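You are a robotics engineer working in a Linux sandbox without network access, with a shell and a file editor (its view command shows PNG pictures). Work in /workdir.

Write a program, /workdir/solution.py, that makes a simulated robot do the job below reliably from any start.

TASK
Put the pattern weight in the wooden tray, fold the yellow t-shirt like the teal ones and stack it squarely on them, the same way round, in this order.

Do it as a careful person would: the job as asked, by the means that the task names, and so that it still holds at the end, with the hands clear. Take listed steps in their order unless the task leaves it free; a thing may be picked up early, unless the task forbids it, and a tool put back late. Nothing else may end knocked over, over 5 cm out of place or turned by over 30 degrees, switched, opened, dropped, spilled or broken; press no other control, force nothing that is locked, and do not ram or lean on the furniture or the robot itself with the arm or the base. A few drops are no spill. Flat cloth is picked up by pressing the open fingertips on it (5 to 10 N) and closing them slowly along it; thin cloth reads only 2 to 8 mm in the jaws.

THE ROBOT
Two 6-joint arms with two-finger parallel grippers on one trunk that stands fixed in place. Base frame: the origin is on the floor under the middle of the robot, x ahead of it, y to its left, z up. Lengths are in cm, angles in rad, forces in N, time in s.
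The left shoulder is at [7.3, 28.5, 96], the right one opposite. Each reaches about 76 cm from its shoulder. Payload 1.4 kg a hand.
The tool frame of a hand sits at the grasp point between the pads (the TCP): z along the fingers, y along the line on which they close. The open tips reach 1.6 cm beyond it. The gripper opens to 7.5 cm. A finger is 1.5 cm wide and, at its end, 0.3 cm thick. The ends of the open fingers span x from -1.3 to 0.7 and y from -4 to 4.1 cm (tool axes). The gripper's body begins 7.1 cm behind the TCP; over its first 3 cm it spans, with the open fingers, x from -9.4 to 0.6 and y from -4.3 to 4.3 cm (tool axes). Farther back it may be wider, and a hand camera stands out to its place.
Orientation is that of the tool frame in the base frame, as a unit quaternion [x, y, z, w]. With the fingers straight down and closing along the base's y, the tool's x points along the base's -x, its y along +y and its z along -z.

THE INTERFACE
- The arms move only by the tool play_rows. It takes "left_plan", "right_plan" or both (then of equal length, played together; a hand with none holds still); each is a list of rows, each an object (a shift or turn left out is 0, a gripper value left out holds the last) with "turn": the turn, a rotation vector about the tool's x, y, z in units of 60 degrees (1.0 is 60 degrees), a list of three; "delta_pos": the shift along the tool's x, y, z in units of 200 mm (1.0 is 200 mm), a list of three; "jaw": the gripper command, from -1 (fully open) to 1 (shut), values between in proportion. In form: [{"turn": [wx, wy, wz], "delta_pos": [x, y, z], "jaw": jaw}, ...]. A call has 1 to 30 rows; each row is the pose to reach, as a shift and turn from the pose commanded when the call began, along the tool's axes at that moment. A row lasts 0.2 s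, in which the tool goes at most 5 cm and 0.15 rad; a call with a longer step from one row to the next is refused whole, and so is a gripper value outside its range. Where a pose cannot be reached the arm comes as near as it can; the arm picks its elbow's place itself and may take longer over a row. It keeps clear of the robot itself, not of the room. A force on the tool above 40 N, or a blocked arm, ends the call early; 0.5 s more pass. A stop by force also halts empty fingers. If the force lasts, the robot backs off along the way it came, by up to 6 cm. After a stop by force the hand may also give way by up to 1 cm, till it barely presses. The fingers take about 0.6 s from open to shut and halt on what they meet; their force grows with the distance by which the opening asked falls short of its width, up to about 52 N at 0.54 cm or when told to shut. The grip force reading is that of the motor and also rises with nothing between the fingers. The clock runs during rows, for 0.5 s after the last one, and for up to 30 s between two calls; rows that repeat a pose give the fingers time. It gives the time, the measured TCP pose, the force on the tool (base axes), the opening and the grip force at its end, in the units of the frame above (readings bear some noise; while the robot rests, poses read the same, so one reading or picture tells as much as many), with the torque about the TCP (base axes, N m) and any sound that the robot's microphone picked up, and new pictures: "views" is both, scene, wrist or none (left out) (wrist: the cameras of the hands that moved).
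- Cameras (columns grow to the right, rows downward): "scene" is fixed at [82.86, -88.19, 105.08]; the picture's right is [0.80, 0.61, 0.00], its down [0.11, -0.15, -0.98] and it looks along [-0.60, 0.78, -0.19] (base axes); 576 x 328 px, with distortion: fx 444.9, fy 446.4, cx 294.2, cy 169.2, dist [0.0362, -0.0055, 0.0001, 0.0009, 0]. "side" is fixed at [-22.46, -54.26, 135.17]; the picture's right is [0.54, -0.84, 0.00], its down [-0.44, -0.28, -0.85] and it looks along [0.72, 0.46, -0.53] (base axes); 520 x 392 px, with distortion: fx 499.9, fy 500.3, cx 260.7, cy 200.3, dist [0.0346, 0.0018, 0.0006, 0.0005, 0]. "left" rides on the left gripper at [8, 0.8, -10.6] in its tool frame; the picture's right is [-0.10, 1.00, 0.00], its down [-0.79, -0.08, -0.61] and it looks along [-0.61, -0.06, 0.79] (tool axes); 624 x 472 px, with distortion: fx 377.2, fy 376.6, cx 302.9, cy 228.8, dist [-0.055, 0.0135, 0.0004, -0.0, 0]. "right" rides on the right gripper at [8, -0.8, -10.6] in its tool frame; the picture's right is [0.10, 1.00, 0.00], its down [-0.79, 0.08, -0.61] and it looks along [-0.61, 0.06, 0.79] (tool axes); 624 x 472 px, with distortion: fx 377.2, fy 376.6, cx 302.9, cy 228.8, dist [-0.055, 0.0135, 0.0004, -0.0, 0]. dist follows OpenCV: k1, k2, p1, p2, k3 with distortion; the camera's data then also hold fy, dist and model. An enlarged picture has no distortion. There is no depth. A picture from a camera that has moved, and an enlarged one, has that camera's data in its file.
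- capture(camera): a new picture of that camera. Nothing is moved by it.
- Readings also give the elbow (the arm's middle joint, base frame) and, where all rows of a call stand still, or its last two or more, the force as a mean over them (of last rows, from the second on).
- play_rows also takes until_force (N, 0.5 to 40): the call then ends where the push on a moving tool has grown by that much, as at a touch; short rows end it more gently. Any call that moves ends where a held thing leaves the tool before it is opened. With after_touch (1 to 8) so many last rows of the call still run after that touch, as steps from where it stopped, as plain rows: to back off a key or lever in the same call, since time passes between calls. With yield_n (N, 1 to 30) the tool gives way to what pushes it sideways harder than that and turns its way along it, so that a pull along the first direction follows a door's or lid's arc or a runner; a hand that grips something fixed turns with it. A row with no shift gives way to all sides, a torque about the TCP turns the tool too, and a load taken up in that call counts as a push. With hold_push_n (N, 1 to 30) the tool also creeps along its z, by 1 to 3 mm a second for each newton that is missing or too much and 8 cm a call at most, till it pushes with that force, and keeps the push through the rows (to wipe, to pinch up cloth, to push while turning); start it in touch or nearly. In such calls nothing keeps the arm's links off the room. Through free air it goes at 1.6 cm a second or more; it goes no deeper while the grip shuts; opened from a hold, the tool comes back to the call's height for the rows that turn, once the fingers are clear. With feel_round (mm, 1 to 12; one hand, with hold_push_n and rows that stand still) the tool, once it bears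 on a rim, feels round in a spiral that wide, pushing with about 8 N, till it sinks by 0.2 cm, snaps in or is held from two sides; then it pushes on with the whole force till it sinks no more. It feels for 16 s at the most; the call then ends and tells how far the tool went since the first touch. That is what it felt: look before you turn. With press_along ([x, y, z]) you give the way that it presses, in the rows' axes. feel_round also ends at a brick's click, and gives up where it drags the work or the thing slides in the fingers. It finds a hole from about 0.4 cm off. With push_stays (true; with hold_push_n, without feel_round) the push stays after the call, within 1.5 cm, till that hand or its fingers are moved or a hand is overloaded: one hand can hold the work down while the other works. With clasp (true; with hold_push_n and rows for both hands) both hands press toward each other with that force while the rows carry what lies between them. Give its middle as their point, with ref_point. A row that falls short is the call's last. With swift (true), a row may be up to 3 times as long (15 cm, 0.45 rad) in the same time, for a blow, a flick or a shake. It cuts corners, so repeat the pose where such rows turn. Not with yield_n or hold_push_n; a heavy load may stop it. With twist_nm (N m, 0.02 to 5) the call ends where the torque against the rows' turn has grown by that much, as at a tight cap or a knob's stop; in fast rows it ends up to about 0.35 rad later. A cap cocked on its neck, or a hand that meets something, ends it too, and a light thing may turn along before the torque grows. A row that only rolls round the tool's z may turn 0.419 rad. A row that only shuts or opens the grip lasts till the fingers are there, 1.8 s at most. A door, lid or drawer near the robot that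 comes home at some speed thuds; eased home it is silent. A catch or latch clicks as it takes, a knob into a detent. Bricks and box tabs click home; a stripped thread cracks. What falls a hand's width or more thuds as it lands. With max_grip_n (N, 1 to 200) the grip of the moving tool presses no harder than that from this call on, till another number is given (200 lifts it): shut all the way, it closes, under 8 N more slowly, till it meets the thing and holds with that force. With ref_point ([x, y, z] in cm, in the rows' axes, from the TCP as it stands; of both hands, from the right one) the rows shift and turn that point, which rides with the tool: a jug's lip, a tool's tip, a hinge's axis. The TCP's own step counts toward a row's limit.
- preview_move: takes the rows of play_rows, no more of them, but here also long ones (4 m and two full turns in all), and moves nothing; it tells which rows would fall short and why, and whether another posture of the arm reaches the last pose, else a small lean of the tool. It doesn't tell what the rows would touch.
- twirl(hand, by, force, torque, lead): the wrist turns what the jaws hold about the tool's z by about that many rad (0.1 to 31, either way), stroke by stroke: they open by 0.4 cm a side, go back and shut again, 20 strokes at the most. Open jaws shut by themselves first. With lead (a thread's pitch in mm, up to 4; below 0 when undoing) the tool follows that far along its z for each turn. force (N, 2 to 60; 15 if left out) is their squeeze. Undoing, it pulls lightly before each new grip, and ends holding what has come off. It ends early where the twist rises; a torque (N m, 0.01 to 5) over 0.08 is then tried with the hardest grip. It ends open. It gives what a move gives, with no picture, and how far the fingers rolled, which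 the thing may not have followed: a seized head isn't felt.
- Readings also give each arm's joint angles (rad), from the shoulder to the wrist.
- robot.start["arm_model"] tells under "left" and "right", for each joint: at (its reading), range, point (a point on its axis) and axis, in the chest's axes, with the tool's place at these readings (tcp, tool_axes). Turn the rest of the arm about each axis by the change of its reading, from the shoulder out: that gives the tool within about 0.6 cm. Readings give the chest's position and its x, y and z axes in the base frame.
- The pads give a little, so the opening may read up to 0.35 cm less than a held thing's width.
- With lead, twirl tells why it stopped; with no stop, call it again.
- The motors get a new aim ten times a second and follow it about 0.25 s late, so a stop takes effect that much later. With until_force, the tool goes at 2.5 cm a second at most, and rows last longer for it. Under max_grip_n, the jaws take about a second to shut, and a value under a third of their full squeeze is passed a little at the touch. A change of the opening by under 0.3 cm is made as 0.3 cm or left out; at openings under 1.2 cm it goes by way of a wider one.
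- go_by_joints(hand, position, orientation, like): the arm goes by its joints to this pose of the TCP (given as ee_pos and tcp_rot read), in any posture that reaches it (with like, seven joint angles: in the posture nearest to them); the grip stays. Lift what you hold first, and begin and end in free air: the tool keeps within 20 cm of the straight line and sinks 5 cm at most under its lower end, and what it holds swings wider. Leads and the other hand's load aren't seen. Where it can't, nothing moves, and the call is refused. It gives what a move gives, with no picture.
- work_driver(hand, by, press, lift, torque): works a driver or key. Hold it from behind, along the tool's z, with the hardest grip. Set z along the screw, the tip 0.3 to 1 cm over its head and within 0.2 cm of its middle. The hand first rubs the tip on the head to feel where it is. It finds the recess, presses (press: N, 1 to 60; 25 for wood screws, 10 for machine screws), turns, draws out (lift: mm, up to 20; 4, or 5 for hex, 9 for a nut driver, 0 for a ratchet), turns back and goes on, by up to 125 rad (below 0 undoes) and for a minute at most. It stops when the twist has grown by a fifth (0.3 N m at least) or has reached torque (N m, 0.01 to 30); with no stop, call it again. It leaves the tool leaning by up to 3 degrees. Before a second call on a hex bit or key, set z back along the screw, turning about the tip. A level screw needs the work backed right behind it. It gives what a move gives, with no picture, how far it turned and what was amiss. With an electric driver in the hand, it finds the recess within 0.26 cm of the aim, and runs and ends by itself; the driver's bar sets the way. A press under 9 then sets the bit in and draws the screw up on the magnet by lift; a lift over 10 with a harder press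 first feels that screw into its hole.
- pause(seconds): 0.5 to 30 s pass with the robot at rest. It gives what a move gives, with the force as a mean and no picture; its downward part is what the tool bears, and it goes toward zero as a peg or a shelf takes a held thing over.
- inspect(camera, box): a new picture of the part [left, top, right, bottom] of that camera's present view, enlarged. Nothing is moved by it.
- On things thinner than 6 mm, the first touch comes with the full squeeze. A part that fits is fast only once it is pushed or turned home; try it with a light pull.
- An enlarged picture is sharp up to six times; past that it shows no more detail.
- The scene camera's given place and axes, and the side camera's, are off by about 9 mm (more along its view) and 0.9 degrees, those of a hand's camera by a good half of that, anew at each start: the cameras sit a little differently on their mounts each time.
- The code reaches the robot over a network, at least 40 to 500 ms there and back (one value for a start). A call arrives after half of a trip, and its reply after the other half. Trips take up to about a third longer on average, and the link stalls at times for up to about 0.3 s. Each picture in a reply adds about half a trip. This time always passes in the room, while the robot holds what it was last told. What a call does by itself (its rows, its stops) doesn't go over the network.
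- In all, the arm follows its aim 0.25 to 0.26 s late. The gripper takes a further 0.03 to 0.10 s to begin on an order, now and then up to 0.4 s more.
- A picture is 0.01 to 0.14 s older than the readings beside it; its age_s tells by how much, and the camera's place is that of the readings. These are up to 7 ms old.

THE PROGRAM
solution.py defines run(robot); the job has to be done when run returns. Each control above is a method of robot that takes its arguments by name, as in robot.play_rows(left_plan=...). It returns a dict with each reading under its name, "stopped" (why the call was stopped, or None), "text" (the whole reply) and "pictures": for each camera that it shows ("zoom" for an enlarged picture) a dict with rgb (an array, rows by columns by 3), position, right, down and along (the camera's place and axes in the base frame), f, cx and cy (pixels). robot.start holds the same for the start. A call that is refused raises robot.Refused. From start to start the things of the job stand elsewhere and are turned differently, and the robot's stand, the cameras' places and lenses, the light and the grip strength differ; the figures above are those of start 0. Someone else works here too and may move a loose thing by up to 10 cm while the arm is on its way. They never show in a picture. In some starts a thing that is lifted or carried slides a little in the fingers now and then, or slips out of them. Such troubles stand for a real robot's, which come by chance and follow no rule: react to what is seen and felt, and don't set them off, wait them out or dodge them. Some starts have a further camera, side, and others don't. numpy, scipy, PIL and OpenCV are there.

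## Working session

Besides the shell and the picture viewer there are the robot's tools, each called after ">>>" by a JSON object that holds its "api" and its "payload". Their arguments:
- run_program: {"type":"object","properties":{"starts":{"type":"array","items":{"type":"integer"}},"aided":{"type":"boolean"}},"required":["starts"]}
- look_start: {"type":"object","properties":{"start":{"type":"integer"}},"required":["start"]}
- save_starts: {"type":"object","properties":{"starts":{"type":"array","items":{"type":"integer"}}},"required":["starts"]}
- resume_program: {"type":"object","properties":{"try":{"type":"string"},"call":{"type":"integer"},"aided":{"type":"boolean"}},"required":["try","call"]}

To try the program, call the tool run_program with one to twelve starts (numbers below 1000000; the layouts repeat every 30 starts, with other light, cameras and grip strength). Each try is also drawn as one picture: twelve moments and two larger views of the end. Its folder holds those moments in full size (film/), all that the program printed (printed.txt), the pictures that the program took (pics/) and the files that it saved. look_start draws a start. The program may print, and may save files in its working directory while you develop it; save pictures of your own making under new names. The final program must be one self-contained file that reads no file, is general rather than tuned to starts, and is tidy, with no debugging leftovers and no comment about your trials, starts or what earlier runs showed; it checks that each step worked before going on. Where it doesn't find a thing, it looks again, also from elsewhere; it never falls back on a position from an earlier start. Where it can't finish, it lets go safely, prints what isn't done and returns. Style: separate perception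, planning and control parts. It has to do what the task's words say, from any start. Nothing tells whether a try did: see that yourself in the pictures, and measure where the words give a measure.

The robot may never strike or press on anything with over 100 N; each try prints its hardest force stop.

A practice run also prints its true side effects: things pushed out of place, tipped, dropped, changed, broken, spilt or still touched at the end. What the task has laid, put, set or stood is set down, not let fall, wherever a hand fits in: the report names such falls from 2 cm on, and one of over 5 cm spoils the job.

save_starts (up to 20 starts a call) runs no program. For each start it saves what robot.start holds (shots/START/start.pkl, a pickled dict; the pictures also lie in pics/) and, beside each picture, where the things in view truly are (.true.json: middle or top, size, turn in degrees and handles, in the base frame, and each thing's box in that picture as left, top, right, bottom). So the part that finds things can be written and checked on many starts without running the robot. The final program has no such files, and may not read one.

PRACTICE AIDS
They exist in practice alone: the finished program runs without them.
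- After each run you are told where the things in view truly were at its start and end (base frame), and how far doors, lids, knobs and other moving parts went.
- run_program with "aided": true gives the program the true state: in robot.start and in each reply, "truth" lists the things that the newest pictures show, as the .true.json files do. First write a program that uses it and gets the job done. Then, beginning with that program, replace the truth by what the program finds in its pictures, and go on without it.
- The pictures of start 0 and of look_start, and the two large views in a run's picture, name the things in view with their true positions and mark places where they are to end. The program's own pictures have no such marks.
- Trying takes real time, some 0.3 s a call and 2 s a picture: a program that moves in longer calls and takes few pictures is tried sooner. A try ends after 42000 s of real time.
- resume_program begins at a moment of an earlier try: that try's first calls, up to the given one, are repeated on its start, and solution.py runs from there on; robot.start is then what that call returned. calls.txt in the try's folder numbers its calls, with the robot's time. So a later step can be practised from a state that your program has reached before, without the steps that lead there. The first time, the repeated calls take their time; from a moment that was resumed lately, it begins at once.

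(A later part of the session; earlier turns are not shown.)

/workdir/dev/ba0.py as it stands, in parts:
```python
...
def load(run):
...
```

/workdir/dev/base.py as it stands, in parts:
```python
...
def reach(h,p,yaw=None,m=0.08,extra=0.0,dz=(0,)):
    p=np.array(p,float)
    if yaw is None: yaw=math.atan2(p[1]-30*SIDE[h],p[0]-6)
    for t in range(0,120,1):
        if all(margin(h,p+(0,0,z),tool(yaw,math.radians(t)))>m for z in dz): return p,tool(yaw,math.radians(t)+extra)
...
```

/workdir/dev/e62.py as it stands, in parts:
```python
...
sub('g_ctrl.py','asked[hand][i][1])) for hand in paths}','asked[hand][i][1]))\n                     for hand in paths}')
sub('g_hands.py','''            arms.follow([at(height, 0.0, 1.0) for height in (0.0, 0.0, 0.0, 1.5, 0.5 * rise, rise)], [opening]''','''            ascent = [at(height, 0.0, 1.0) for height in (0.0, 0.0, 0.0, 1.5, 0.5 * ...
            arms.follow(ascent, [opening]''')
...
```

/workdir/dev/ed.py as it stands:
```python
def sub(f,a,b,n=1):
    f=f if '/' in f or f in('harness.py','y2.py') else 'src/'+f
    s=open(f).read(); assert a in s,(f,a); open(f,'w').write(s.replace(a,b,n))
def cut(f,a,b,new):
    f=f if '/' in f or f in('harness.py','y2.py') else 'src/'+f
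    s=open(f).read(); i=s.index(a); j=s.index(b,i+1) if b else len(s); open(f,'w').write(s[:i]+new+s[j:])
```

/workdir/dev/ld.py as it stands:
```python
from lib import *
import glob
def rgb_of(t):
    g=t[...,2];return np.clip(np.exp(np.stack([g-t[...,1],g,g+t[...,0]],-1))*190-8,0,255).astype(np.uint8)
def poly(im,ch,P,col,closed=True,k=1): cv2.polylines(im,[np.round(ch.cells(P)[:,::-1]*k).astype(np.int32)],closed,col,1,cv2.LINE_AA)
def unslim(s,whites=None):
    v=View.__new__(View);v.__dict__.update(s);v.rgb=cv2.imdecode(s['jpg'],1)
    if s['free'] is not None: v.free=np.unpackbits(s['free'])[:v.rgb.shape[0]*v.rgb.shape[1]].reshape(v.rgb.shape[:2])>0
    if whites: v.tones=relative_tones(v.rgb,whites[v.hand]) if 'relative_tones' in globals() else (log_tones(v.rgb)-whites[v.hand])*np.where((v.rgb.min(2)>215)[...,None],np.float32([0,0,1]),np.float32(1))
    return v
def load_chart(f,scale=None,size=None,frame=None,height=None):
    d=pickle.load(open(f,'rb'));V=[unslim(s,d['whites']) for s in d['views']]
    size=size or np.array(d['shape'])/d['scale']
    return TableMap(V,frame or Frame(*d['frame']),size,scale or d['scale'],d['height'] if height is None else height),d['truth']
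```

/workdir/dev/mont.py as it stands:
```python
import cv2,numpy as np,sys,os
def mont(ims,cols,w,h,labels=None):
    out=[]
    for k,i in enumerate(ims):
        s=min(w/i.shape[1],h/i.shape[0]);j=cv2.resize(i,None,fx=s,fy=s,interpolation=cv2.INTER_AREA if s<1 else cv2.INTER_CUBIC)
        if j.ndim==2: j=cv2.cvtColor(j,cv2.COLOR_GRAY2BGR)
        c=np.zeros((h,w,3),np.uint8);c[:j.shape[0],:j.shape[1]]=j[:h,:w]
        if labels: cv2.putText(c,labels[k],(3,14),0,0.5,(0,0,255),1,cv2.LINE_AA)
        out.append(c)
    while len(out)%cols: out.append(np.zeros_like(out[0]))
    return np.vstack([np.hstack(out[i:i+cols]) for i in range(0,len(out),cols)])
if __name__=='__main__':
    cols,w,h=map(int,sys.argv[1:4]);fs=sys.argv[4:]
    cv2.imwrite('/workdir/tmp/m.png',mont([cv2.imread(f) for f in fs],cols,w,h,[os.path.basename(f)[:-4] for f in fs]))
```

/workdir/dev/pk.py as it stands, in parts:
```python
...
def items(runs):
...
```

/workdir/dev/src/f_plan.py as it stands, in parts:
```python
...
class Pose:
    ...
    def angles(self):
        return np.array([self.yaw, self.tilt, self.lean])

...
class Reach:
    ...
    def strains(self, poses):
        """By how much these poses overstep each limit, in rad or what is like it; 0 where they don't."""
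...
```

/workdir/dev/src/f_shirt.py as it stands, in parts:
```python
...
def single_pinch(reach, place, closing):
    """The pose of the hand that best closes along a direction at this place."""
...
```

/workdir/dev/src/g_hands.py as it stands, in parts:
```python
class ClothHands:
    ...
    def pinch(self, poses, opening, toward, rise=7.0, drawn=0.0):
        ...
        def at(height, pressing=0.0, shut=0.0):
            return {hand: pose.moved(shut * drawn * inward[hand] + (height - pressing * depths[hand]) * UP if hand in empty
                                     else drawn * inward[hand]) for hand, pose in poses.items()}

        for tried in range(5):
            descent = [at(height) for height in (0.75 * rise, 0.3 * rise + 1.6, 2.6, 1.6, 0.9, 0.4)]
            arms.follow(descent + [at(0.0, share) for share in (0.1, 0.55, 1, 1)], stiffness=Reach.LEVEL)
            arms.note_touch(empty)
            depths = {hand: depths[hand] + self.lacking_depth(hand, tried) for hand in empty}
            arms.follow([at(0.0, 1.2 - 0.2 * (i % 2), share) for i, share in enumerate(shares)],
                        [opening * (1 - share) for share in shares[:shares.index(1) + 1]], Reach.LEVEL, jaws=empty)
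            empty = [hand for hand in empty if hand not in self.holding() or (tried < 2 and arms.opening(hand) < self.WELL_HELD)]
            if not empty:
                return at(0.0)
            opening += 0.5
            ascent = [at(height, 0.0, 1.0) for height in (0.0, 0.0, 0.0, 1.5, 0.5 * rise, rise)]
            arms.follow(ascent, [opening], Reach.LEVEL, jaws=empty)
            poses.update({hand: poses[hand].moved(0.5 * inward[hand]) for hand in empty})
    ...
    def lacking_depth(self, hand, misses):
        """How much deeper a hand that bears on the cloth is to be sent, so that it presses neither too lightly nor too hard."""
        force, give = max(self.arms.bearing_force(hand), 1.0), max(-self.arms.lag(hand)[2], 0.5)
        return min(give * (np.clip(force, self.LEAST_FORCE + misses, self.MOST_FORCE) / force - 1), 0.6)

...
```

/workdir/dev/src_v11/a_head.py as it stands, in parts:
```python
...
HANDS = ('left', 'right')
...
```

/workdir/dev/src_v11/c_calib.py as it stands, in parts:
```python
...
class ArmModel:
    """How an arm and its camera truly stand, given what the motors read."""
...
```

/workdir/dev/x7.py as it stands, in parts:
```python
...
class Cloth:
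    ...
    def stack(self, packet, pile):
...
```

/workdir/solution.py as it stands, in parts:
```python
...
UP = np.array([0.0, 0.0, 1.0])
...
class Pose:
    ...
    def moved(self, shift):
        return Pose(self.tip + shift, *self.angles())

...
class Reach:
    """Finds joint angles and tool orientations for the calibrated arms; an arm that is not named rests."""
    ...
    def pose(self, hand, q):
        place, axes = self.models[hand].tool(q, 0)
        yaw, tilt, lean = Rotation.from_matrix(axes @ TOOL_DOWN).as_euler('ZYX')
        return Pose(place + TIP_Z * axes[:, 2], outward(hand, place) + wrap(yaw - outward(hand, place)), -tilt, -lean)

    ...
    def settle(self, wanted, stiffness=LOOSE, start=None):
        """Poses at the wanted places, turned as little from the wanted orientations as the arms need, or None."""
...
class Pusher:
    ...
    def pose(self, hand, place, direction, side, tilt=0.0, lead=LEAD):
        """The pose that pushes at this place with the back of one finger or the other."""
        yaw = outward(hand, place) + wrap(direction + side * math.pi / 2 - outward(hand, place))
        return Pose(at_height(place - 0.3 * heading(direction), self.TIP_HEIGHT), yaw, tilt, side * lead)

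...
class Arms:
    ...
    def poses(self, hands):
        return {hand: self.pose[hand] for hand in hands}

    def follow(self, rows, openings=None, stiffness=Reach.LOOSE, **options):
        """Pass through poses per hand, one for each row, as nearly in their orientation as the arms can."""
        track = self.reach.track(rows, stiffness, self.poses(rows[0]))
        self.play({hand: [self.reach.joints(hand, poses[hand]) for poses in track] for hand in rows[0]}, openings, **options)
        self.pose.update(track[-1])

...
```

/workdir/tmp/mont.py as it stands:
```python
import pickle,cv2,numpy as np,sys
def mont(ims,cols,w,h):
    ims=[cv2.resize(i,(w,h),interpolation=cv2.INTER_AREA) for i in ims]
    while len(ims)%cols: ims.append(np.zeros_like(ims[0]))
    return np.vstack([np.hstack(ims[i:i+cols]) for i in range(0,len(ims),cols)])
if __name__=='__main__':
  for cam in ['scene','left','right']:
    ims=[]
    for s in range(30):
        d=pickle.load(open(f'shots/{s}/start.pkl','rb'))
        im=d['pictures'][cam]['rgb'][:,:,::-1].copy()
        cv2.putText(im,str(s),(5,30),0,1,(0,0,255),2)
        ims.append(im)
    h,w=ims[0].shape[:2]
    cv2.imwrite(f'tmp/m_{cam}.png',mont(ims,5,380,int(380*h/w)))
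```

```bash
cd /workdir/dev; grep -m1 -B6 BLOCKED ../tmp/fake27/log.txt | cut -c1-200; grep -m1 SITE ../tmp/fake27/log.txt | cut -c1-100;  grep -h "SITE" ../runs/048_start207/log.txt | head -1 | cut -c1-100; grep -A5 "TURN 1 \[ 3\|TURN 1 \[ 2" ../runs/048_start207/log.txt | cut -c1-150; sed -n '/^class Reach/,/^def travel_plan/p' src/f_plan.py | head -120
```

```text
LOOK (0.26, 7.0) -19 area 668
TURN 1 [ 0.7 12.5]
PINCH {'r': (array([ 69.3, -11.6]), array([ 5, 40,  0]))}
84 t170 +3.0 R16 pinch/rest/travel |l [24.7 30.1 24.6] e[-0.1 -0.  -0.1] F[0 1 0] w7.50 
85 t173 +3.0 R16 pinch/go/travel |r [ 69.4 -11.4   6.8] e[ 0.1  0.2 -0.2] F[ 0  1 -1] w2.60 
86 t175 +2.6 R16 pinch/pinch/follow |r [ 69.3 -11.4  -1.2] e[ 0.1  0.1 -0.2] F[ 0  1 -1] w2.60 
BLOCKED [[69.0, -11.0, 72.0]] is out of reach follow/track/binit
SITE [32.  0.] 0 table [32.2  0.3] 0 [(array([53.3, 36.8]), 180, array([18.5, 11.7])), (array([ 55.9
SITE [33.  0.] 0 table [33.2  0. ] 0 [(array([54.5, 37.5]), 180, array([19.1, 11.9])), (array([ 57.4
TURN 1 [ 3.1 13.5]
PINCH {'r': (array([ 66.4, -12.4]), array([ 3, 34,  0]))}
647 t1957 +3.5 R7065 pinch/go/travel |r [ 66.2 -12.    7.2] e[-0.2  0.4  0.2] F[-3 -2  1] w2.64 
648 t1960 +2.9 R7070 pinch/pinch/follow |r [ 66.8 -11.7   0.2] e[0.3 0.7 1.2] F[-1  1  3] w2.64 
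649 t1963 +2.3 R7080 pinch/pinch/follow |r [ 67.5 -11.2   0.3] e[1.1 0.2 2. ] F[-2 -2  3] w0.31 
650 t1965 +2.8 R7096 turn_in/glide/follow |r [66.  -2.   1.6] e[0.1 0.5 0.8] F[0 0 1] w0.29 
class Reach:
    """Finds joint angles and tool orientations for the calibrated arms; an arm that is not named rests."""
    JOINT_MARGIN, BODY_GAP, ARM_GAP, RESTING_GAP, TABLE_GAP = 0.07, 1.1, 3.0, 5.5, 0.3
    TOLERANCE, RAISED_BEND = 0.03, 0.25
    LOOSE, LEVEL = np.array([1.0, 1.0, 1.5]), np.array([1.0, 1.0, 5.0])

    def __init__(self, models):
        self.models, self.obstacles = models, []
        self.resting = {hand: arm_balls(hand, REST[hand]) for hand in HANDS}

    def joints(self, hand, pose):
        axes = pose.axes()
        return self.models[hand].joints(pose.tip - TIP_Z * axes[:, 2], axes)

    def pose(self, hand, q):
        place, axes = self.models[hand].tool(q, 0)
        yaw, tilt, lean = Rotation.from_matrix(axes @ TOOL_DOWN).as_euler('ZYX')
        return Pose(place + TIP_Z * axes[:, 2], outward(hand, place) + wrap(yaw - outward(hand, place)), -tilt, -lean)

    def strains(self, poses):
        """By how much these poses overstep each limit, in rad or what is like it; 0 where they don't."""
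        balls, found = dict(self.resting), []
        for hand, pose in poses.items():
            q = self.joints(hand, pose)
            balls[hand] = arm_balls(hand, q + self.models[hand].offset)
            bend = self.RAISED_BEND * min(max(pose.tip[2] - TABLE_Z - 14, 0) / 8, 1)
            below = min([lowest_point(balls[hand], 13)] + [box_gap(balls[hand], *obstacle) for obstacle in self.obstacles])
            found += [self.JOINT_MARGIN - joint_margins(q) + (0, 0, bend, 0, 0, 0),
                      [(self.BODY_GAP - body_gap(arm_balls(hand, q))) / 15, (self.TABLE_GAP - below) / 15]]
        least = self.ARM_GAP if len(poses) == 2 else self.RESTING_GAP
        found.append((least - ball_gaps(balls['left'], balls['right']).min(1)) / 15)
        return np.maximum(np.concatenate(found), 0)

    def gap(self, poses):
        return arm_gap({**REST, **{hand: self.joints(hand, pose) for hand, pose in poses.items()}})

    def reaches(self, poses):
        return self.strains(poses).max() < self.TOLERANCE

    def settle(self, wanted, stiffness=LOOSE, start=None):
        """Poses at the wanted places, turned as little from the wanted orientations as the arms need, or None."""
        if not self.strains(wanted).any():
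            return wanted
        aim, weights = np.concatenate([pose.angles() for pose in wanted.values()]), np.tile(stiffness, len(wanted))

        def poses_at(angles):
            return {hand: Pose(wanted[hand].tip, *own) for hand, own in zip(wanted, angles.reshape(-1, 3))}

        def misfits(angles):
            return np.concatenate([weights * (angles - aim), 25 * self.strains(poses_at(angles))])

        easy = {hand: Pose(pose.tip, outward(hand, pose.tip), 0.6) for hand, pose in wanted.items()}
        for first in filter(None, (start, wanted, easy)):
            angles = np.concatenate([first[hand].angles() for hand in wanted])
            poses = poses_at(optimize.least_squares(misfits, angles, xtol=2e-3, ftol=2e-3, max_nfev=25).x)
            if self.reaches(poses):
                return poses
        return None

    def track(self, rows, stiffness, start):
        """Settled poses for a list of wanted ones, each sought from the one before."""
        track = [start]
        for wanted in rows:
            poses = self.settle(wanted, stiffness, track[-1])
            if poses is None:
                raise Blocked(f'{[np.round(pose.tip).tolist() for pose in wanted.values()]} is out of reach')
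            track.append(poses)
        return track[1:]


def rows_through(stations, speed):
    """Evenly paced poses per hand, one for each row, along stations of which the first is the present one."""
    keys = np.array([[[*station[hand].tip, *station[hand].angles()] for hand in stations[0]] for station in stations])
    legs = np.linalg.norm(np.diff(keys, axis=0) * (1, 1, 1, 15, 10, 10), axis=2).max(1)
    run = np.concatenate([[0], np.cumsum(legs + 1e-6)])
    steps = math.ceil(run[-1] / speed / 0.2) + 1
    pace = np.cumsum(np.minimum(np.minimum(np.arange(steps), np.arange(steps)[::-1]) + 0.7, 2.0))
    values = interpolate.interp1d(run / run[-1], keys, axis=0)(pace / pace[-1])
    return [{hand: Pose(own[:3], *own[3:]) for hand, own in zip(stations[0], row)} for row in values]


def joint_path(starts, goals, clearance=10.0):
    """An eased path of joint angles per hand, raised where it would dip toward the table."""
    steps = 2
    for hand, goal in goals.items():
        way = length(forward(hand, goal)[0] - forward(hand, starts[hand])[0])
        steps = max(steps, math.ceil(way / 6), math.ceil(length(goal - starts[hand]) / 0.24))
    paths = {}
    for hand, goal in goals.items():
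        floor = min(clearance, *(lowest_point(arm_balls(hand, q)) for q in (starts[hand], goal)))
        paths[hand] = []
        for i in range(steps):
            q = starts[hand] + ease((i + 1) / steps) * (goal - starts[hand])
            for _ in range(30):
                if lowest_point(arm_balls(hand, q)) > floor - 0.01:
                    break
                q = q - (0, 0.015, 0.005, 0, 0, 0)
            paths[hand].append(q)
    return paths


def gaps_along(starts, paths):
    """The gap between the arms at each step of their paths."""
    return [arm_gap({**starts, **dict(zip(paths, step))}) for step in zip(*paths.values())]


def travel_plan(starts, goals):
```

```bash
cd /workdir/dev; cat > e63.py <<'E'
from ed import *
sub('g_hands.py','''            depths = {hand: depths[hand] + self.lacking_depth(hand, tried) for hand in empty}
''','''            deeper = {hand: depths[hand] + self.lacking_depth(hand, tried) if hand in empty else 0.0 for hand in poses}
            if arms.reach.settle({hand: pose.moved(-1.2 * deeper[hand] * UP) for hand, pose in poses.items()}, Reach.LEVEL):
                depths = deeper
''')
E
PYTHONPATH=. python3 e63.py; ./build.sh y7.py; timeout 560 ./dry.sh 27 7 18 29 2>&1 | tail -12; ./build.sh; cp -r src src_v12; tail -5 ../solution.py; python3 -c "import ast;ast.parse(open('../solution.py').read())"; md5sum ../solution.py
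```

```text
Not done: folding the yellow t-shirt neatly and stacking it. real 77 27 739.8000000000008 
      8 BLOCKED [[69.0, -11.0, 72.0]] is out of reach follow/track/binit
Done. real 69 7 436.40000000000003 
Done. real 75 18 480.79999999999984 
Done. real 74 29 450.5999999999999 
            part()
        except (Unfinished, Blocked, robot.Refused) as trouble:
            print(f'Stopped: {trouble}.')
    left = job.left_undone()
    print(f'Not done: {"; ".join(left)}.' if left else 'Done.')
1ce976e732b204779dacc2c6b5a74c8d  ../solution.py
```

```bash
cd /workdir/dev; cat lib.py | cut -c1-200; cat > t56.py <<'E'
from lib import *
np.set_printoptions(precision=3,suppress=True,linewidth=200)
R=Reach({h:ArmModel(h) for h in HANDS})
for x in (66,68,69.3,70.5,72):
  try: p=single_pinch(R,np.array([x,-11.6]),-math.pi/2)
  except Blocked: print(x,'none');continue
  out=[]
  for dz,dy in ((-1.2,0),(-1.92,0),(-1.92,0.2),(-1.6,0.4),(-1.92,0.6),(-1.92,1),(-1.2,1),(-2.6,1)):
    s=R.settle({h:q.moved(np.array([0,dy,dz])) for h,q in p.items()},Reach.LEVEL);out.append(s and round(R.strains(s).max(),3))
  print(x,[(h,q.angles()) for h,q in p.items()],out)
E
python3 t56.py
```

```text
import glob as _g,pickle,time,json,sys,os
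for _f in sorted(_g.glob('/workdir/dev/src/*.py')): exec(compile(open(_f).read(),_f,'exec'))
np.set_printoptions(precision=2,suppress=True,linewidth=170)
from mont import mont
def save(im,n='m'): cv2.imwrite(f'/workdir/tmp/{n}.png',im)
66 [('right', array([ 0.056,  0.569, -0.006]))] [np.float64(0.0), np.float64(0.0), np.float64(0.0), np.float64(0.0), np.float64(0.0), np.float64(0.0), np.float64(0.0), np.float64(0.0)]
68 [('right', array([ 0.083,  0.647, -0.008]))] [np.float64(0.0), np.float64(0.0), np.float64(0.0), np.float64(0.0), np.float64(0.001), np.float64(0.013), np.float64(0.0), None]
69.3 [('right', array([ 0.083,  0.702, -0.007]))] [np.float64(0.0), None, None, np.float64(0.024), None, None, np.float64(0.018), None]
70.5 none
72 none
```

```bash
cd /workdir/dev; cat > e64.py <<'E'
from ed import *
cut('g_hands.py','''            deeper = {hand''','''            arms.follow([at(0.0, 1.2 - 0.2''','''            reached, depths = depths, {hand: depths[hand] + self.lacking_depth(hand, tried) for hand in empty}
            if not all(arms.reach.settle(at(0.0, 1.25, shut), Reach.LEVEL) for shut in (0, 1)):
                depths = reached
''')
E
PYTHONPATH=. python3 e64.py; ./build.sh y7.py; timeout 560 ./dry.sh 27 7 2>&1 | tail -12; ./build.sh; rm -r src_v12; cp -r src src_v12; md5sum ../solution.py
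```

```text
Done. real 32 27 410.60000000000014 
Done. real 30 7 436.40000000000003 
0ceca7a14e9d73168a2a21c8ac613d73  ../solution.py
```

>>> {"api": "run_program", "payload": {"starts": [302,303,304,305,306,307,308,309,310,311,312,313]}}

```text
start 302: the program ran to its end; ended at 1145 s after 392 calls; force stops 0; side effects: none; picture: runs/049_start302/film.png
truly, at the start (base frame, cm): pattern weight middle [37.0, -20.4, 75.8], turned 16.0 degrees; wooden tray top [45.0, 17.5, 74.5], turned 90.0 degrees; yellow t-shirt middle [53.7, -11.3, 76.4], its own corners (two of the hem, then the upper outer ends) [[51.8, -9.3, 74.2], [47.2, -5.1, 74.3], [49.3, -4.1, 74.4], [59.6, -15.4, 74.1]], the middle of its top edge [53.4, 0.7, 74.2], 26% lying open; wooden tray middle [45.0, 17.5, 75.1], turned -90.0 degrees; folded teal t-shirt middle [41.6, -48.9, 77.0], turned -71.0 degrees; folded teal t-shirt middle [41.9, -47.8, 75.0], turned -73.0 degrees
truly, at the end (base frame, cm): pattern weight middle [44.4, 17.3, 76.3], turned 69.0 degrees; wooden tray top [45.0, 17.6, 74.5], turned 90.0 degrees; yellow t-shirt middle [40.7, -48.5, 79.5], its own corners (two of the hem, then the upper outer ends) [[48.8, -43.8, 78.9], [50.5, -53.9, 79.1], [40.3, -53.2, 80.2], [41.9, -48.2, 79.5]], the middle of its top edge [49.2, -46.0, 78.6], 28% lying open; folded teal t-shirt middle [41.6, -48.6, 77.0], turned -73.0 degrees; folded teal t-shirt middle [41.9, -47.8, 75.0], turned -76.0 degrees; wooden tray middle [45.0, 17.6, 75.1], turned -90.0 degrees
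Done.

start 303: the program ran to its end; ended at 1044 s after 422 calls; force stops 1, the hardest at 40 N; side effects: none; picture: runs/049_start303/film.png
truly, at the start (base frame, cm): pattern weight middle [44.4, -28.2, 75.8], turned 163.0 degrees; wooden tray top [45.0, 17.5, 74.5], turned 90.0 degrees; yellow t-shirt middle [51.2, -7.0, 76.4], its own corners (two of the hem, then the upper outer ends) [[49.8, -4.6, 74.2], [46.1, 0.4, 74.3], [48.3, 1.0, 74.4], [56.2, -12.2, 74.1]], the middle of its top edge [53.4, 4.8, 74.2], 26% lying open; folded teal t-shirt middle [42.9, -51.4, 77.0], turned -56.0 degrees; folded teal t-shirt middle [42.9, -50.9, 75.0], turned -59.0 degrees; wooden tray middle [45.0, 17.5, 75.1], turned -90.0 degrees
truly, at the end (base frame, cm): pattern weight middle [44.6, 18.2, 76.3], turned -122.0 degrees; wooden tray top [45.0, 17.5, 74.5], turned 90.0 degrees; yellow t-shirt middle [43.4, -54.0, 79.3], its own corners (two of the hem, then the upper outer ends) [[50.5, -45.9, 79.1], [55.0, -55.3, 79.1], [46.0, -51.0, 78.8], [42.2, -54.9, 79.7]], the middle of its top edge [52.0, -49.6, 78.8], 28% lying open; wooden tray middle [45.0, 17.5, 75.1], turned -90.0 degrees; folded teal t-shirt middle [44.7, -52.2, 77.0], turned -59.0 degrees; folded teal t-shirt middle [44.2, -51.1, 75.0], turned -60.0 degrees
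Done.

start 304: the program ran to its end; ended at 980 s after 388 calls; force stops 0; side effects: none; picture: runs/049_start304/film.png
truly, at the start (base frame, cm): pattern weight middle [56.9, 30.9, 75.8], turned -5.0 degrees; wooden tray top [15.9, 47.7, 74.5], turned 135.0 degrees; yellow t-shirt middle [35.7, 31.7, 76.4], its own corners (two of the hem, then the upper outer ends) [[33.0, 31.0, 74.2], [27.2, 29.0, 74.3], [27.2, 31.2, 74.4], [42.1, 34.9, 74.1]], the middle of its top edge [25.0, 37.2, 74.2], 26% lying open; wooden tray middle [15.9, 47.7, 75.1], turned -45.0 degrees; beeswax middle [36.8, 75.0, 75.1], turned 135.0 degrees
truly, at the end (base frame, cm): pattern weight middle [16.2, 47.8, 76.3], turned 56.0 degrees; wooden tray top [15.8, 47.7, 74.5], turned 135.0 degrees; yellow t-shirt middle [68.8, 0.6, 79.5], its own corners (two of the hem, then the upper outer ends) [[65.5, 13.8, 79.3], [74.7, 8.6, 79.3], [69.4, 0.0, 78.5], [67.5, 0.3, 79.5]], the middle of its top edge [72.6, 8.0, 80.2], 28% lying open; wooden tray middle [15.8, 47.7, 75.1], turned -45.0 degrees
Done.

start 305: the program ran to its end; ended at 702 s after 277 calls; force stops 0; side effects: none; picture: runs/049_start305/film.png
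truly, at the start (base frame, cm): pattern weight middle [50.4, -22.7, 75.8], turned 104.0 degrees; wooden tray top [55.0, 22.5, 74.5], turned 90.0 degrees; yellow t-shirt middle [57.3, -4.3, 76.4], its own corners (two of the hem, then the upper outer ends) [[55.7, -2.0, 74.2], [51.8, 2.8, 74.3], [54.0, 3.5, 74.4], [62.5, -9.2, 74.1]], the middle of its top edge [58.8, 7.6, 74.2], 26% lying open; folded teal t-shirt middle [53.6, -52.8, 77.0], turned -62.0 degrees; wooden tray middle [55.0, 22.5, 75.1], turned -90.0 degrees; folded teal t-shirt middle [53.7, -52.1, 75.0], turned -64.0 degrees
truly, at the end (base frame, cm): pattern weight middle [54.3, 22.8, 76.3], turned 172.0 degrees; wooden tray top [55.0, 22.5, 74.5], turned 90.0 degrees; yellow t-shirt middle [52.8, -52.2, 79.5], its own corners (two of the hem, then the upper outer ends) [[59.8, -45.3, 78.8], [62.8, -52.7, 79.1], [55.6, -48.4, 79.0], [52.5, -48.3, 79.7]], the middle of its top edge [60.5, -48.0, 80.0], 29% lying open; wooden tray middle [55.0, 22.5, 75.1], turned -90.0 degrees; folded teal t-shirt middle [53.9, -52.5, 77.0], turned -61.0 degrees; folded teal t-shirt middle [54.0, -52.1, 75.0], turned -63.0 degrees
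Done.

start 306: the program ran to its end; ended at 1763 s after 659 calls; force stops 0; side effects: none; picture: runs/049_start306/film.png
truly, at the start (base frame, cm): pattern weight middle [48.9, -9.1, 75.8], turned -154.0 degrees; wooden tray top [50.0, 32.5, 74.5], turned 90.0 degrees; yellow t-shirt middle [55.1, 7.0, 76.4], its own corners (two of the hem, then the upper outer ends) [[53.2, 9.0, 74.2], [48.6, 13.2, 74.3], [50.7, 14.2, 74.4], [61.0, 2.8, 74.1]], the middle of its top edge [54.9, 19.0, 74.2], 26% lying open; wooden tray middle [50.0, 32.5, 75.1], turned -90.0 degrees; folded teal t-shirt middle [51.3, -36.9, 77.0], turned -126.0 degrees; folded teal t-shirt middle [51.4, -36.5, 75.0], turned -129.0 degrees
truly, at the end (base frame, cm): pattern weight middle [49.2, 32.9, 76.3], turned -89.0 degrees; wooden tray top [50.0, 32.5, 74.5], turned 90.0 degrees; yellow t-shirt middle [50.0, -35.9, 79.3], its own corners (two of the hem, then the upper outer ends) [[59.7, -40.5, 79.2], [52.7, -48.7, 79.6], [53.6, -37.9, 78.6], [49.4, -27.8, 79.1]], the middle of its top edge [56.8, -40.7, 78.8], 30% lying open; wooden tray middle [50.0, 32.5, 75.1], turned -90.0 degrees; folded teal t-shirt middle [51.3, -37.5, 77.0], turned -128.0 degrees; folded teal t-shirt middle [51.1, -37.3, 75.0], turned -131.0 degrees
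Done.

start 307: the program ran to its end; ended at 632 s after 255 calls; force stops 0; side effects: none; picture: runs/049_start307/film.png
truly, at the start (base frame, cm): pattern weight middle [27.9, -25.6, 75.8], turned -132.0 degrees; wooden tray top [35.0, 27.5, 74.5], turned 90.0 degrees; yellow t-shirt middle [35.6, -0.3, 76.4], its own corners (two of the hem, then the upper outer ends) [[33.2, 1.1, 74.2], [27.7, 3.8, 74.3], [29.3, 5.3, 74.4], [42.5, -2.6, 74.1]], the middle of its top edge [32.0, 11.1, 74.2], 26% lying open; wooden tray middle [35.0, 27.5, 75.1], turned -90.0 degrees; folded teal t-shirt middle [37.3, -49.0, 77.0], turned -53.0 degrees; folded teal t-shirt middle [37.2, -48.8, 75.0], turned -56.0 degrees
truly, at the end (base frame, cm): pattern weight middle [34.1, 27.9, 76.3], turned -67.0 degrees; wooden tray top [35.0, 27.5, 74.5], turned 90.0 degrees; yellow t-shirt middle [36.0, -48.2, 79.4], its own corners (two of the hem, then the upper outer ends) [[42.7, -40.6, 78.8], [46.9, -48.7, 79.0], [33.9, -55.3, 79.4], [37.2, -43.4, 78.9]], the middle of its top edge [44.7, -42.9, 78.7], 27% lying open; wooden tray middle [35.0, 27.5, 75.1], turned -90.0 degrees; folded teal t-shirt middle [37.5, -47.9, 77.0], turned -56.0 degrees; folded teal t-shirt middle [37.6, -47.7, 75.0], turned -58.0 degrees
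Done.

start 308: the program ran to its end; ended at 664 s after 256 calls; force stops 0; side effects: none; picture: runs/049_start308/film.png
truly, at the start (base frame, cm): pattern weight middle [53.2, -32.5, 75.8], turned -72.0 degrees; wooden tray top [45.0, 12.5, 74.5], turned 90.0 degrees; yellow t-shirt middle [41.2, -18.2, 76.4], its own corners (two of the hem, then the upper outer ends) [[39.5, -16.0, 74.2], [35.3, -11.4, 74.3], [37.4, -10.6, 74.4], [46.7, -22.8, 74.1]], the middle of its top edge [42.0, -6.2, 74.2], 26% lying open; wooden tray middle [45.0, 12.5, 75.1], turned -90.0 degrees; folded teal t-shirt middle [55.9, -57.2, 77.0], turned -96.0 degrees; folded teal t-shirt middle [56.4, -56.7, 75.0], turned -99.0 degrees
truly, at the end (base frame, cm): pattern weight middle [44.7, 12.1, 76.3], turned -20.0 degrees; wooden tray top [45.0, 12.5, 74.5], turned 90.0 degrees; yellow t-shirt middle [56.1, -57.6, 79.4], its own corners (two of the hem, then the upper outer ends) [[65.1, -55.8, 79.2], [63.7, -66.6, 79.4], [57.9, -58.9, 79.5], [59.7, -57.4, 78.5]], the middle of its top edge [65.4, -58.3, 78.6], 28% lying open; wooden tray middle [45.0, 12.5, 75.1], turned -90.0 degrees
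Done.

start 309: the program ran to its end; ended at 3274 s after 1188 calls; force stops 0; side effects: none; picture: runs/049_start309/film.png
truly, at the start (base frame, cm): pattern weight middle [27.4, -25.1, 75.8], turned -168.0 degrees; wooden tray top [35.0, 17.5, 74.5], turned 90.0 degrees; yellow t-shirt middle [35.4, -7.8, 76.4], its own corners (two of the hem, then the upper outer ends) [[33.6, -5.7, 74.2], [29.3, -1.3, 74.3], [31.4, -0.3, 74.4], [41.1, -12.2, 74.1]], the middle of its top edge [35.8, 4.2, 74.2], 26% lying open; wooden tray middle [35.0, 17.5, 75.1], turned -90.0 degrees; folded teal t-shirt middle [40.6, -59.6, 77.0], turned -64.0 degrees; folded teal t-shirt middle [40.8, -58.7, 75.0], turned -67.0 degrees
truly, at the end (base frame, cm): pattern weight middle [34.6, 16.9, 76.3], turned -124.0 degrees; wooden tray top [35.0, 17.5, 74.5], turned 90.0 degrees; yellow t-shirt middle [39.3, -59.6, 79.3], its own corners (two of the hem, then the upper outer ends) [[46.2, -50.8, 79.1], [45.2, -61.8, 79.8], [40.7, -54.2, 79.6], [42.9, -58.2, 78.5]], the middle of its top edge [48.1, -56.8, 78.9], 28% lying open; wooden tray middle [35.0, 17.5, 75.1], turned -90.0 degrees; folded teal t-shirt middle [40.5, -60.0, 77.0], turned -66.0 degrees; folded teal t-shirt middle [40.7, -59.4, 75.0], turned -67.0 degrees
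Done.

start 310: the program ran to its end; ended at 603 s after 238 calls; force stops 0; side effects: none; picture: runs/049_start310/film.png
truly, at the start (base frame, cm): pattern weight middle [37.5, -26.8, 75.8], turned -6.0 degrees; wooden tray top [35.0, 27.5, 74.5], turned 90.0 degrees; yellow t-shirt middle [40.2, -7.5, 76.4], its own corners (two of the hem, then the upper outer ends) [[39.0, -5.0, 74.2], [36.1, 0.4, 74.3], [38.3, 0.8, 74.4], [44.4, -13.3, 74.1]], the middle of its top edge [43.8, 3.9, 74.2], 26% lying open; folded teal t-shirt middle [37.8, -44.9, 77.0], turned -73.0 degrees; folded teal t-shirt middle [38.1, -43.8, 75.0], turned -76.0 degrees; wooden tray middle [35.0, 27.5, 75.1], turned -90.0 degrees
truly, at the end (base frame, cm): pattern weight middle [34.5, 28.1, 76.3], turned 76.0 degrees; wooden tray top [35.0, 27.5, 74.5], turned 90.0 degrees; yellow t-shirt middle [36.3, -45.2, 79.4], its own corners (two of the hem, then the upper outer ends) [[41.5, -39.5, 78.8], [44.4, -48.1, 80.0], [38.9, -48.4, 79.7], [37.7, -41.1, 79.2]], the middle of its top edge [45.2, -41.0, 78.2], 28% lying open; wooden tray middle [35.0, 27.5, 75.1], turned -90.0 degrees; folded teal t-shirt middle [36.9, -44.8, 77.0], turned -71.0 degrees; folded teal t-shirt middle [37.1, -44.1, 75.0], turned -74.0 degrees
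Done.

start 311: the program ran to its end; ended at 972 s after 350 calls; force stops 0; side effects: none; picture: runs/049_start311/film.png
truly, at the start (base frame, cm): pattern weight middle [48.1, -22.6, 75.8], turned -79.0 degrees; wooden tray top [50.0, 22.5, 74.5], turned 90.0 degrees; yellow t-shirt middle [46.4, -7.7, 76.4], its own corners (two of the hem, then the upper outer ends) [[45.1, -5.2, 74.2], [41.8, 0.0, 74.3], [44.1, 0.5, 74.4], [51.0, -13.2, 74.1]], the middle of its top edge [49.4, 3.9, 74.2], 26% lying open; wooden tray middle [50.0, 22.5, 75.1], turned -90.0 degrees; folded teal t-shirt middle [49.6, -43.9, 77.0], turned -91.0 degrees; folded teal t-shirt middle [50.2, -43.4, 75.0], turned -94.0 degrees
truly, at the end (base frame, cm): pattern weight middle [49.6, 22.8, 76.3], turned -7.0 degrees; wooden tray top [50.0, 22.5, 74.5], turned 90.0 degrees; yellow t-shirt middle [48.2, -43.0, 79.4], its own corners (two of the hem, then the upper outer ends) [[59.4, -38.6, 78.2], [58.4, -49.2, 79.0], [43.4, -45.0, 78.6], [47.6, -39.3, 79.2]], the middle of its top edge [56.5, -44.7, 79.1], 30% lying open; folded teal t-shirt middle [48.6, -43.1, 77.0], turned -94.0 degrees; wooden tray middle [50.0, 22.5, 75.1], turned -90.0 degrees; folded teal t-shirt middle [49.1, -42.8, 75.0], turned -97.0 degrees
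Done.

start 312: the program ran to its end; ended at 1635 s after 612 calls; force stops 0; side effects: none; picture: runs/049_start312/film.png
truly, at the start (base frame, cm): pattern weight middle [34.6, -21.9, 75.8], turned 123.0 degrees; wooden tray top [45.0, 17.5, 74.5], turned 90.0 degrees; yellow t-shirt middle [52.1, -7.2, 76.4], its own corners (two of the hem, then the upper outer ends) [[50.3, -5.1, 74.2], [45.9, -0.8, 74.3], [48.0, 0.2, 74.4], [57.9, -11.6, 74.1]], the middle of its top edge [52.4, 4.8, 74.2], 26% lying open; wooden tray middle [45.0, 17.5, 75.1], turned -90.0 degrees; folded teal t-shirt middle [51.2, -44.0, 77.0], turned -53.0 degrees; folded teal t-shirt middle [51.2, -43.7, 75.0], turned -56.0 degrees
truly, at the end (base frame, cm): pattern weight middle [44.5, 17.5, 76.3], turned -180.0 degrees; wooden tray top [45.0, 17.6, 74.5], turned 90.0 degrees; yellow t-shirt middle [49.4, -44.2, 79.3], its own corners (two of the hem, then the upper outer ends) [[55.0, -36.3, 78.7], [58.4, -45.8, 79.3], [52.7, -39.6, 79.4], [53.4, -45.8, 78.6]], the middle of its top edge [57.7, -39.1, 78.2], 29% lying open; wooden tray middle [45.0, 17.6, 75.1], turned -90.0 degrees; folded teal t-shirt middle [50.3, -43.8, 77.0], turned -59.0 degrees; folded teal t-shirt middle [50.5, -44.1, 75.0], turned -57.0 degrees
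Done.

start 313: the program ran to its end; ended at 706 s after 244 calls; force stops 0; side effects: none; picture: runs/049_start313/film.png
truly, at the start (base frame, cm): pattern weight middle [39.6, -22.0, 75.8], turned -71.0 degrees; wooden tray top [55.0, 17.5, 74.5], turned 90.0 degrees; yellow t-shirt middle [56.8, -6.1, 76.4], its own corners (two of the hem, then the upper outer ends) [[55.8, -3.5, 74.2], [52.9, 1.9, 74.3], [55.1, 2.2, 74.4], [61.0, -12.0, 74.1]], the middle of its top edge [60.7, 5.3, 74.2], 26% lying open; folded teal t-shirt middle [54.0, -44.0, 77.0], turned -65.0 degrees; folded teal t-shirt middle [54.2, -43.0, 75.0], turned -68.0 degrees; wooden tray middle [55.0, 17.5, 75.1], turned -90.0 degrees
truly, at the end (base frame, cm): pattern weight middle [54.3, 17.8, 76.3], turned -16.0 degrees; wooden tray top [55.0, 17.5, 74.5], turned 90.0 degrees; yellow t-shirt middle [52.4, -45.5, 79.4], its own corners (two of the hem, then the upper outer ends) [[57.3, -38.1, 78.2], [60.0, -50.1, 79.0], [59.9, -45.4, 79.1], [56.5, -42.2, 78.5]], the middle of its top edge [61.1, -40.5, 78.2], 28% lying open; folded teal t-shirt middle [52.8, -45.1, 77.0], turned -62.0 degrees; folded teal t-shirt middle [52.9, -44.5, 75.0], turned -65.0 degrees; wooden tray middle [55.0, 17.5, 75.1], turned -90.0 degrees
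Done.
```

```bash
cd /workdir; ls runs/049_start302 runs/049_start302/film | tr '\n' ' '; ls runs/049_start302/pics | tail -14 | tr '\n' ' '; cat runs/049_start302/pics/$(ls runs/049_start302/pics | grep json | tail -1) | head -c 700; cat dev/st.py | cut -c1-300
```

```text
runs/049_start302: calls.txt film film.png pics printed.txt solution.py  runs/049_start302/film: 00_0s.png 01_40s.png 02_86s.png 03_131s.png 04_191s.png 05_268s.png 06_382s.png 07_532s.png 08_732s.png 09_861s.png 10_1007s.png 11_1145s.png 438_right.json 438_right.png 439_right.json 439_right.png 441_right.json 441_right.png 442_right.json 442_right.png 443_right.json 443_right.png 445_left.json 445_left.png 446_left.json 446_left.png {"position": [40.39, 25.3, 122.39], "right": [0.6432, -0.7555, 0.1245], "down": [-0.7577, -0.6046, 0.2452], "along": [-0.11, -0.2521, -0.9614], "f": 377.2, "cx": 302.9, "cy": 228.8, "fy": 376.6, "dist": [-0.055, 0.0135, 0.0004, -0.0, 0], "model": "radial", "age_s": 0.041}# colour sheet of stack looks: python3 st.py RUN w cols [all]
from ld import *
T=[];w,cols=int(sys.argv[2]),int(sys.argv[3])
for d in sorted(glob.glob(f'../runs/{sys.argv[1]}_start*'),key=lambda d:int(d.split('start')[1])):
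    F=sorted(glob.glob(d+'/ch*flaw.pkl'))
    for f in (F if len(sys.argv)>4 else F[-1:]):
        ch,_=load_chart(f);call=pickle.load(open(f,'rb'))['call'];a=0
        for l in open(d+'/log.txt'):
            if l.startswith('PILE'): a=math.radians(float(l.split(']')[1].split()[0]))
            if l.startswith('CHART') and f.split('/')[-1][:-4] in l: break
        hi=TableMap(ch.views,Frame(ch.frame.origin,a),(29,29),w/29,ch.height);k=int(np.argmax([(x[w//6:-w//6,w//6:-w//6]>0).mean()+x.mean()/10/max(y.mean() for y in hi.weights) for x in hi.weights]))
        im=np.ascontiguousarray(rgb_of(hi.layers[k])[::-1,::-1]);g=im.mean(2);im=np.clip(im+1.2*(g-cv2.GaussianBlur(g,(0,0),8))[...,None],0,255).astype(np.uint8)
        cv2.putText(im,d.split('start')[1]+':'+f.split('/')[-1][2:4],(2,12),0,0.45,(0,0,255),1,cv2.LINE_AA);T.append(cv2.resize(im,(w,w)))
T+=[T[0]*0]*(-len(T)%cols);cv2.imwrite('../tmp/m.png',np.vstack([np.hstack(T[i:i+cols]) for i in range(0,len(T),cols)]))
```

View /workdir/runs/049_start303/film.png

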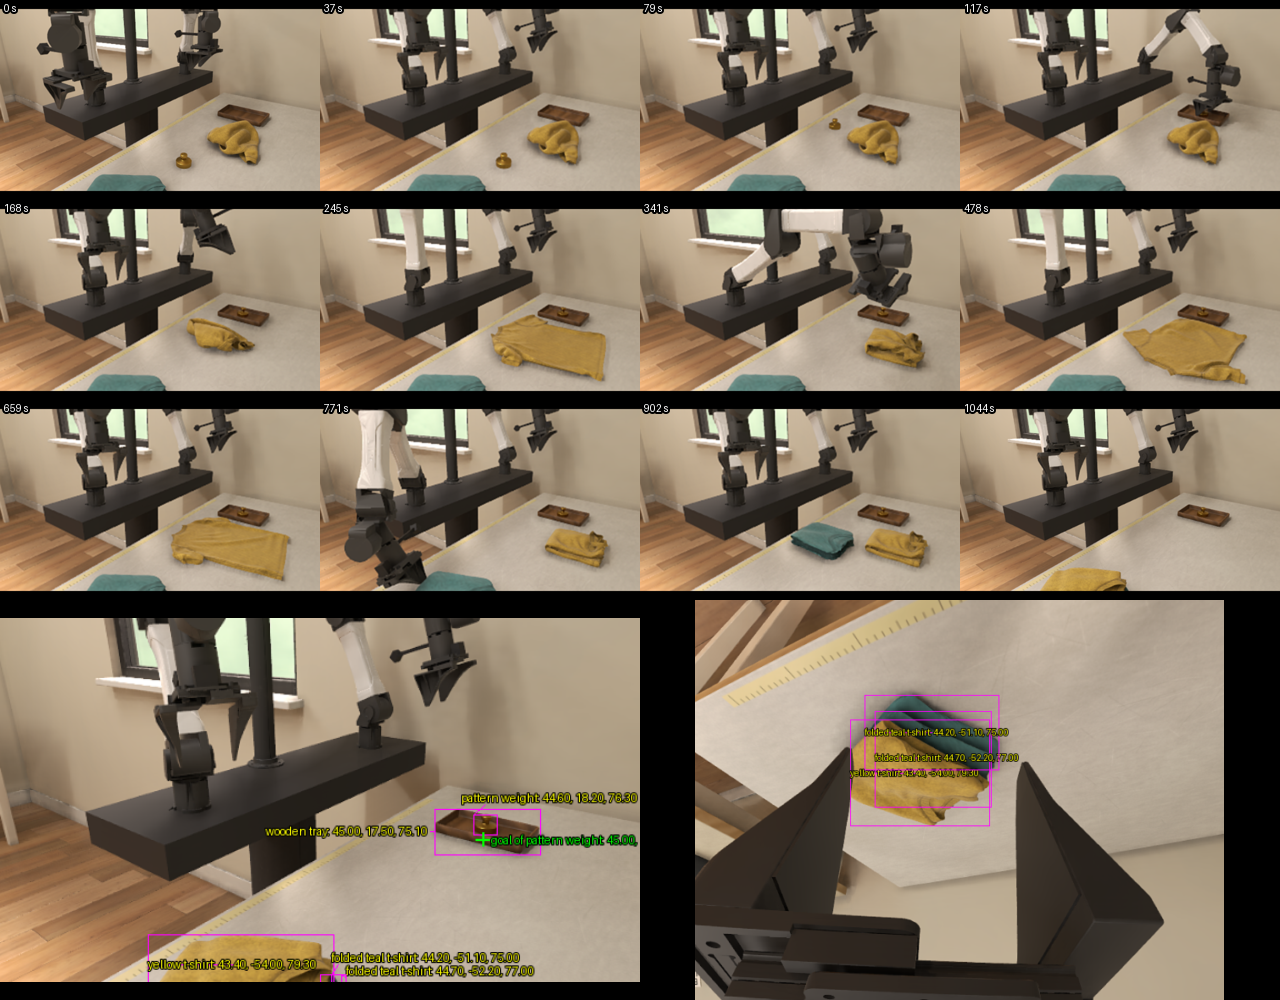

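```bash
cd /workdir/dev; cat > truth_end.txt <<'E'
049 302 40.7 -48.5 49.2 -46.0 41.6 -48.6 -73
049 303 43.4 -54.0 52.0 -49.6 44.7 -52.2 -59
049 304 68.8 0.6 72.6 8.0 nan nan -25
049 305 52.8 -52.2 60.5 -48.0 53.9 -52.5 -61
049 306 50.0 -35.9 56.8 -40.7 51.3 -37.5 -128
049 307 36.0 -48.2 44.7 -42.9 37.5 -47.9 -56
049 308 56.1 -57.6 65.4 -58.3 nan nan -96
049 309 39.3 -59.6 48.1 -56.8 40.5 -60.0 -66
049 310 36.3 -45.2 45.2 -41.0 36.9 -44.8 -71
049 311 48.2 -43.0 56.5 -44.7 48.6 -43.1 -94
049 312 49.4 -44.2 57.7 -39.1 50.3 -43.8 -59
049 313 52.4 -45.5 61.1 -40.5 52.8 -45.1 -62
E
cat > fin.py <<'E'
# final stacks of a plain run: python3 fin.py RUN w cols [rank]
import sys,glob,json,math,numpy as np,cv2
np.set_printoptions(precision=1,suppress=True,sign=' ')
run,w,cols=sys.argv[1],int(sys.argv[2]),int(sys.argv[3]);rank=int(sys.argv[4]) if len(sys.argv)>4 else 0;T=[]
def rect(f,c,a,size,n,z=79.3):
    J=json.load(open(f[:-3]+'json'));im=cv2.imread(f);g=(np.arange(n)+.5)/n*size-size/2;X,Y=np.meshgrid(g,g,indexing='ij')
    P=np.stack([c[0]+X*math.cos(a)-Y*math.sin(a),c[1]+X*math.sin(a)+Y*math.cos(a),0*X+z],-1)-J['position'];d=P@J['along'];d=np.where(d>1,d,np.nan)
    u,v=P@J['right']/d,P@J['down']/d;r=u*u+v*v;k=1+J['dist'][0]*r+J['dist'][1]*r*r
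    o=cv2.remap(im,np.nan_to_num(J['f']*u*k+J['cx'],nan=-9).astype('f'),np.nan_to_num(J['fy']*v*k+J['cy'],nan=-9).astype('f'),cv2.INTER_CUBIC)
    p=np.array(J['position']);return o,np.hypot(*(p[:2]-c))/(p[2]-z)
def mask(o):
    h=cv2.cvtColor(cv2.GaussianBlur(o,(0,0),1),cv2.COLOR_BGR2HSV);m=((h[...,0]>14)&(h[...,0]<34)&(h[...,1]>125)&(h[...,2]>45)).astype(np.uint8);m=cv2.morphologyEx(m,cv2.MORPH_OPEN,np.ones((5,5)))
    n,lab,st,ce=cv2.connectedComponentsWithStats(m)
    return (lab==1+st[1:,4].argmax()) if n>1 else m>0
for l in open('truth_end.txt'):
    v=l.split()
    if v[0]!=run: continue
    s=v[1];v=np.array(v[2:],float);a=math.radians(v[6]+90);R=np.array([[math.cos(a),math.sin(a)],[-math.sin(a),math.cos(a)]]);C=[]
    for f in sorted(glob.glob(f'../runs/{run}_start{s}/pics/*.png'),key=lambda f:int(f.split('/')[-1].split('_')[0]))[-6:-3]:
        o,ob=rect(f,v[:2],a,40,200);m=mask(o)
        if m.sum()<4000: continue
        c=v[:2]+((np.argwhere(m).mean(0)+.5)/5-20)@R;o,ob=rect(f,c,a,29,w);m=mask(o);rim=(cv2.dilate(m.astype(np.uint8),np.ones((15,15)))>0)&~m;h=cv2.cvtColor(o,cv2.COLOR_BGR2HSV)
        dark=((h[...,2]<75)&~((h[...,0]>70)&(h[...,0]<110)&(h[...,1]>60)))[rim].mean();P=(np.argwhere(m)+.5)*29/w-14.5
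        best=min(((np.ptp(np.percentile(P@np.array([[math.cos(t),-math.sin(t)],[math.sin(t),math.cos(t)]]),[1,99],axis=0),axis=0)/0.98,t) for t in np.radians(np.arange(-15,16))),key=lambda b:b[0].prod())
        C.append((ob+3*dark,o,best,m.sum()*(29/w)**2,ob))
    C.sort(key=lambda c:c[0]);_,o,(size,t),area,ob=C[min(rank,len(C)-1)]
    print(s,'sizes',*[c[2][0] for c in C],'fill %.2f obl %.2f'%(area/size.prod(),ob),'| true centre',R@(v[:2]-v[4:6]),'neck',R@(v[2:4]-v[4:6]),'neck-centre',R@(v[2:4]-v[:2]))
    g=o.mean(2);o=np.clip(o+0.8*(g-cv2.GaussianBlur(g,(0,0),8))[...,None],0,255).astype(np.uint8);cv2.putText(o,s,(2,14),0,0.5,(0,0,255),1,cv2.LINE_AA);T.append(o)
T+=[T[0]*0]*(-len(T)%cols);cv2.imwrite('../tmp/m.png',np.vstack([np.hstack(T[i:i+cols]) for i in range(0,len(T),cols)]))
E
python3 fin.py 049 330 4
```

```text
302 sizes [ 18.5  18.8] [ 17.9  18.5] [ 18.2  19. ] fill 0.97 obl 0.25 | true centre [-0.8  0.4] neck [ 8.   0.3] neck-centre [ 8.9 -0.1]
303 sizes [ 18.6  17.7] [ 18.8  17.5] [ 18.8  17.2] fill 0.95 obl 0.15 | true centre [-2.  -0.9] neck [ 7.6 -1.5] neck-centre [ 9.6 -0.7]
304 sizes [ 18.8  19.2] [ 18.3  18.9] [ 18.7  19.4] fill 0.96 obl 0.46 | true centre [ nan  nan] neck [ nan  nan] neck-centre [ 8.3 -0.3]
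305 sizes [ 17.8  18.2] [ 18.3  18.8] [ 17.8  17.9] fill 0.97 obl 0.02 | true centre [-0.8  0.8] neck [ 8.   0.7] neck-centre [ 8.8 -0.1]
306 sizes [ 18.9  19.3] [ 18.9  19.1] [ 18.4  18.9] fill 0.90 obl 0.23 | true centre [-2.   0.5] neck [ 6.3  0.9] neck-centre [ 8.3  0.4]
307 sizes [ 18.6  17.2] [ 19.   17.6] [ 18.2  17. ] fill 0.97 obl 0.04 | true centre [-1.4  0.6] neck [ 8.8  0.1] neck-centre [10.2 -0.5]
308 sizes [ 17.8  17.8] [ 17.6  17.2] [ 18.   17.3] fill 0.96 obl 0.25 | true centre [ nan  nan] neck [ nan  nan] neck-centre [ 9.3  0.3]
309 sizes [ 17.6  17.2] [ 17.2  16.9] [ 17.3  16.7] fill 0.96 obl 0.07 | true centre [-0.9  0.9] neck [ 8.2 -0.2] neck-centre [ 9.2 -1. ]
310 sizes [ 18.8  16.3] [ 18.6  16.1] [ 18.7  16.4] fill 0.97 obl 0.04 | true centre [-0.7 -0.2] neck [ 9.1  0.9] neck-centre [ 9.8  1.1]
311 sizes [ 18.5  18.9] [ 18.6  18. ] [ 18.2  19. ] fill 0.95 obl 0.19 | true centre [-0.4  0.1] neck [ 8. -1.] neck-centre [ 8.4 -1.1]
312 sizes [ 18.2  17.9] [ 18.7  17.9] [ 18.   17.8] fill 0.99 obl 0.19 | true centre [-1.   0.1] neck [ 8.8  0.2] neck-centre [ 9.7  0.1]
313 sizes [ 19.7  17.1] [ 19.4  17.2] [ 19.5  17.3] fill 0.94 obl 0.08 | true centre [-0.5 -0.2] neck [ 9.5  0.2] neck-centre [ 10.    0.3]
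```

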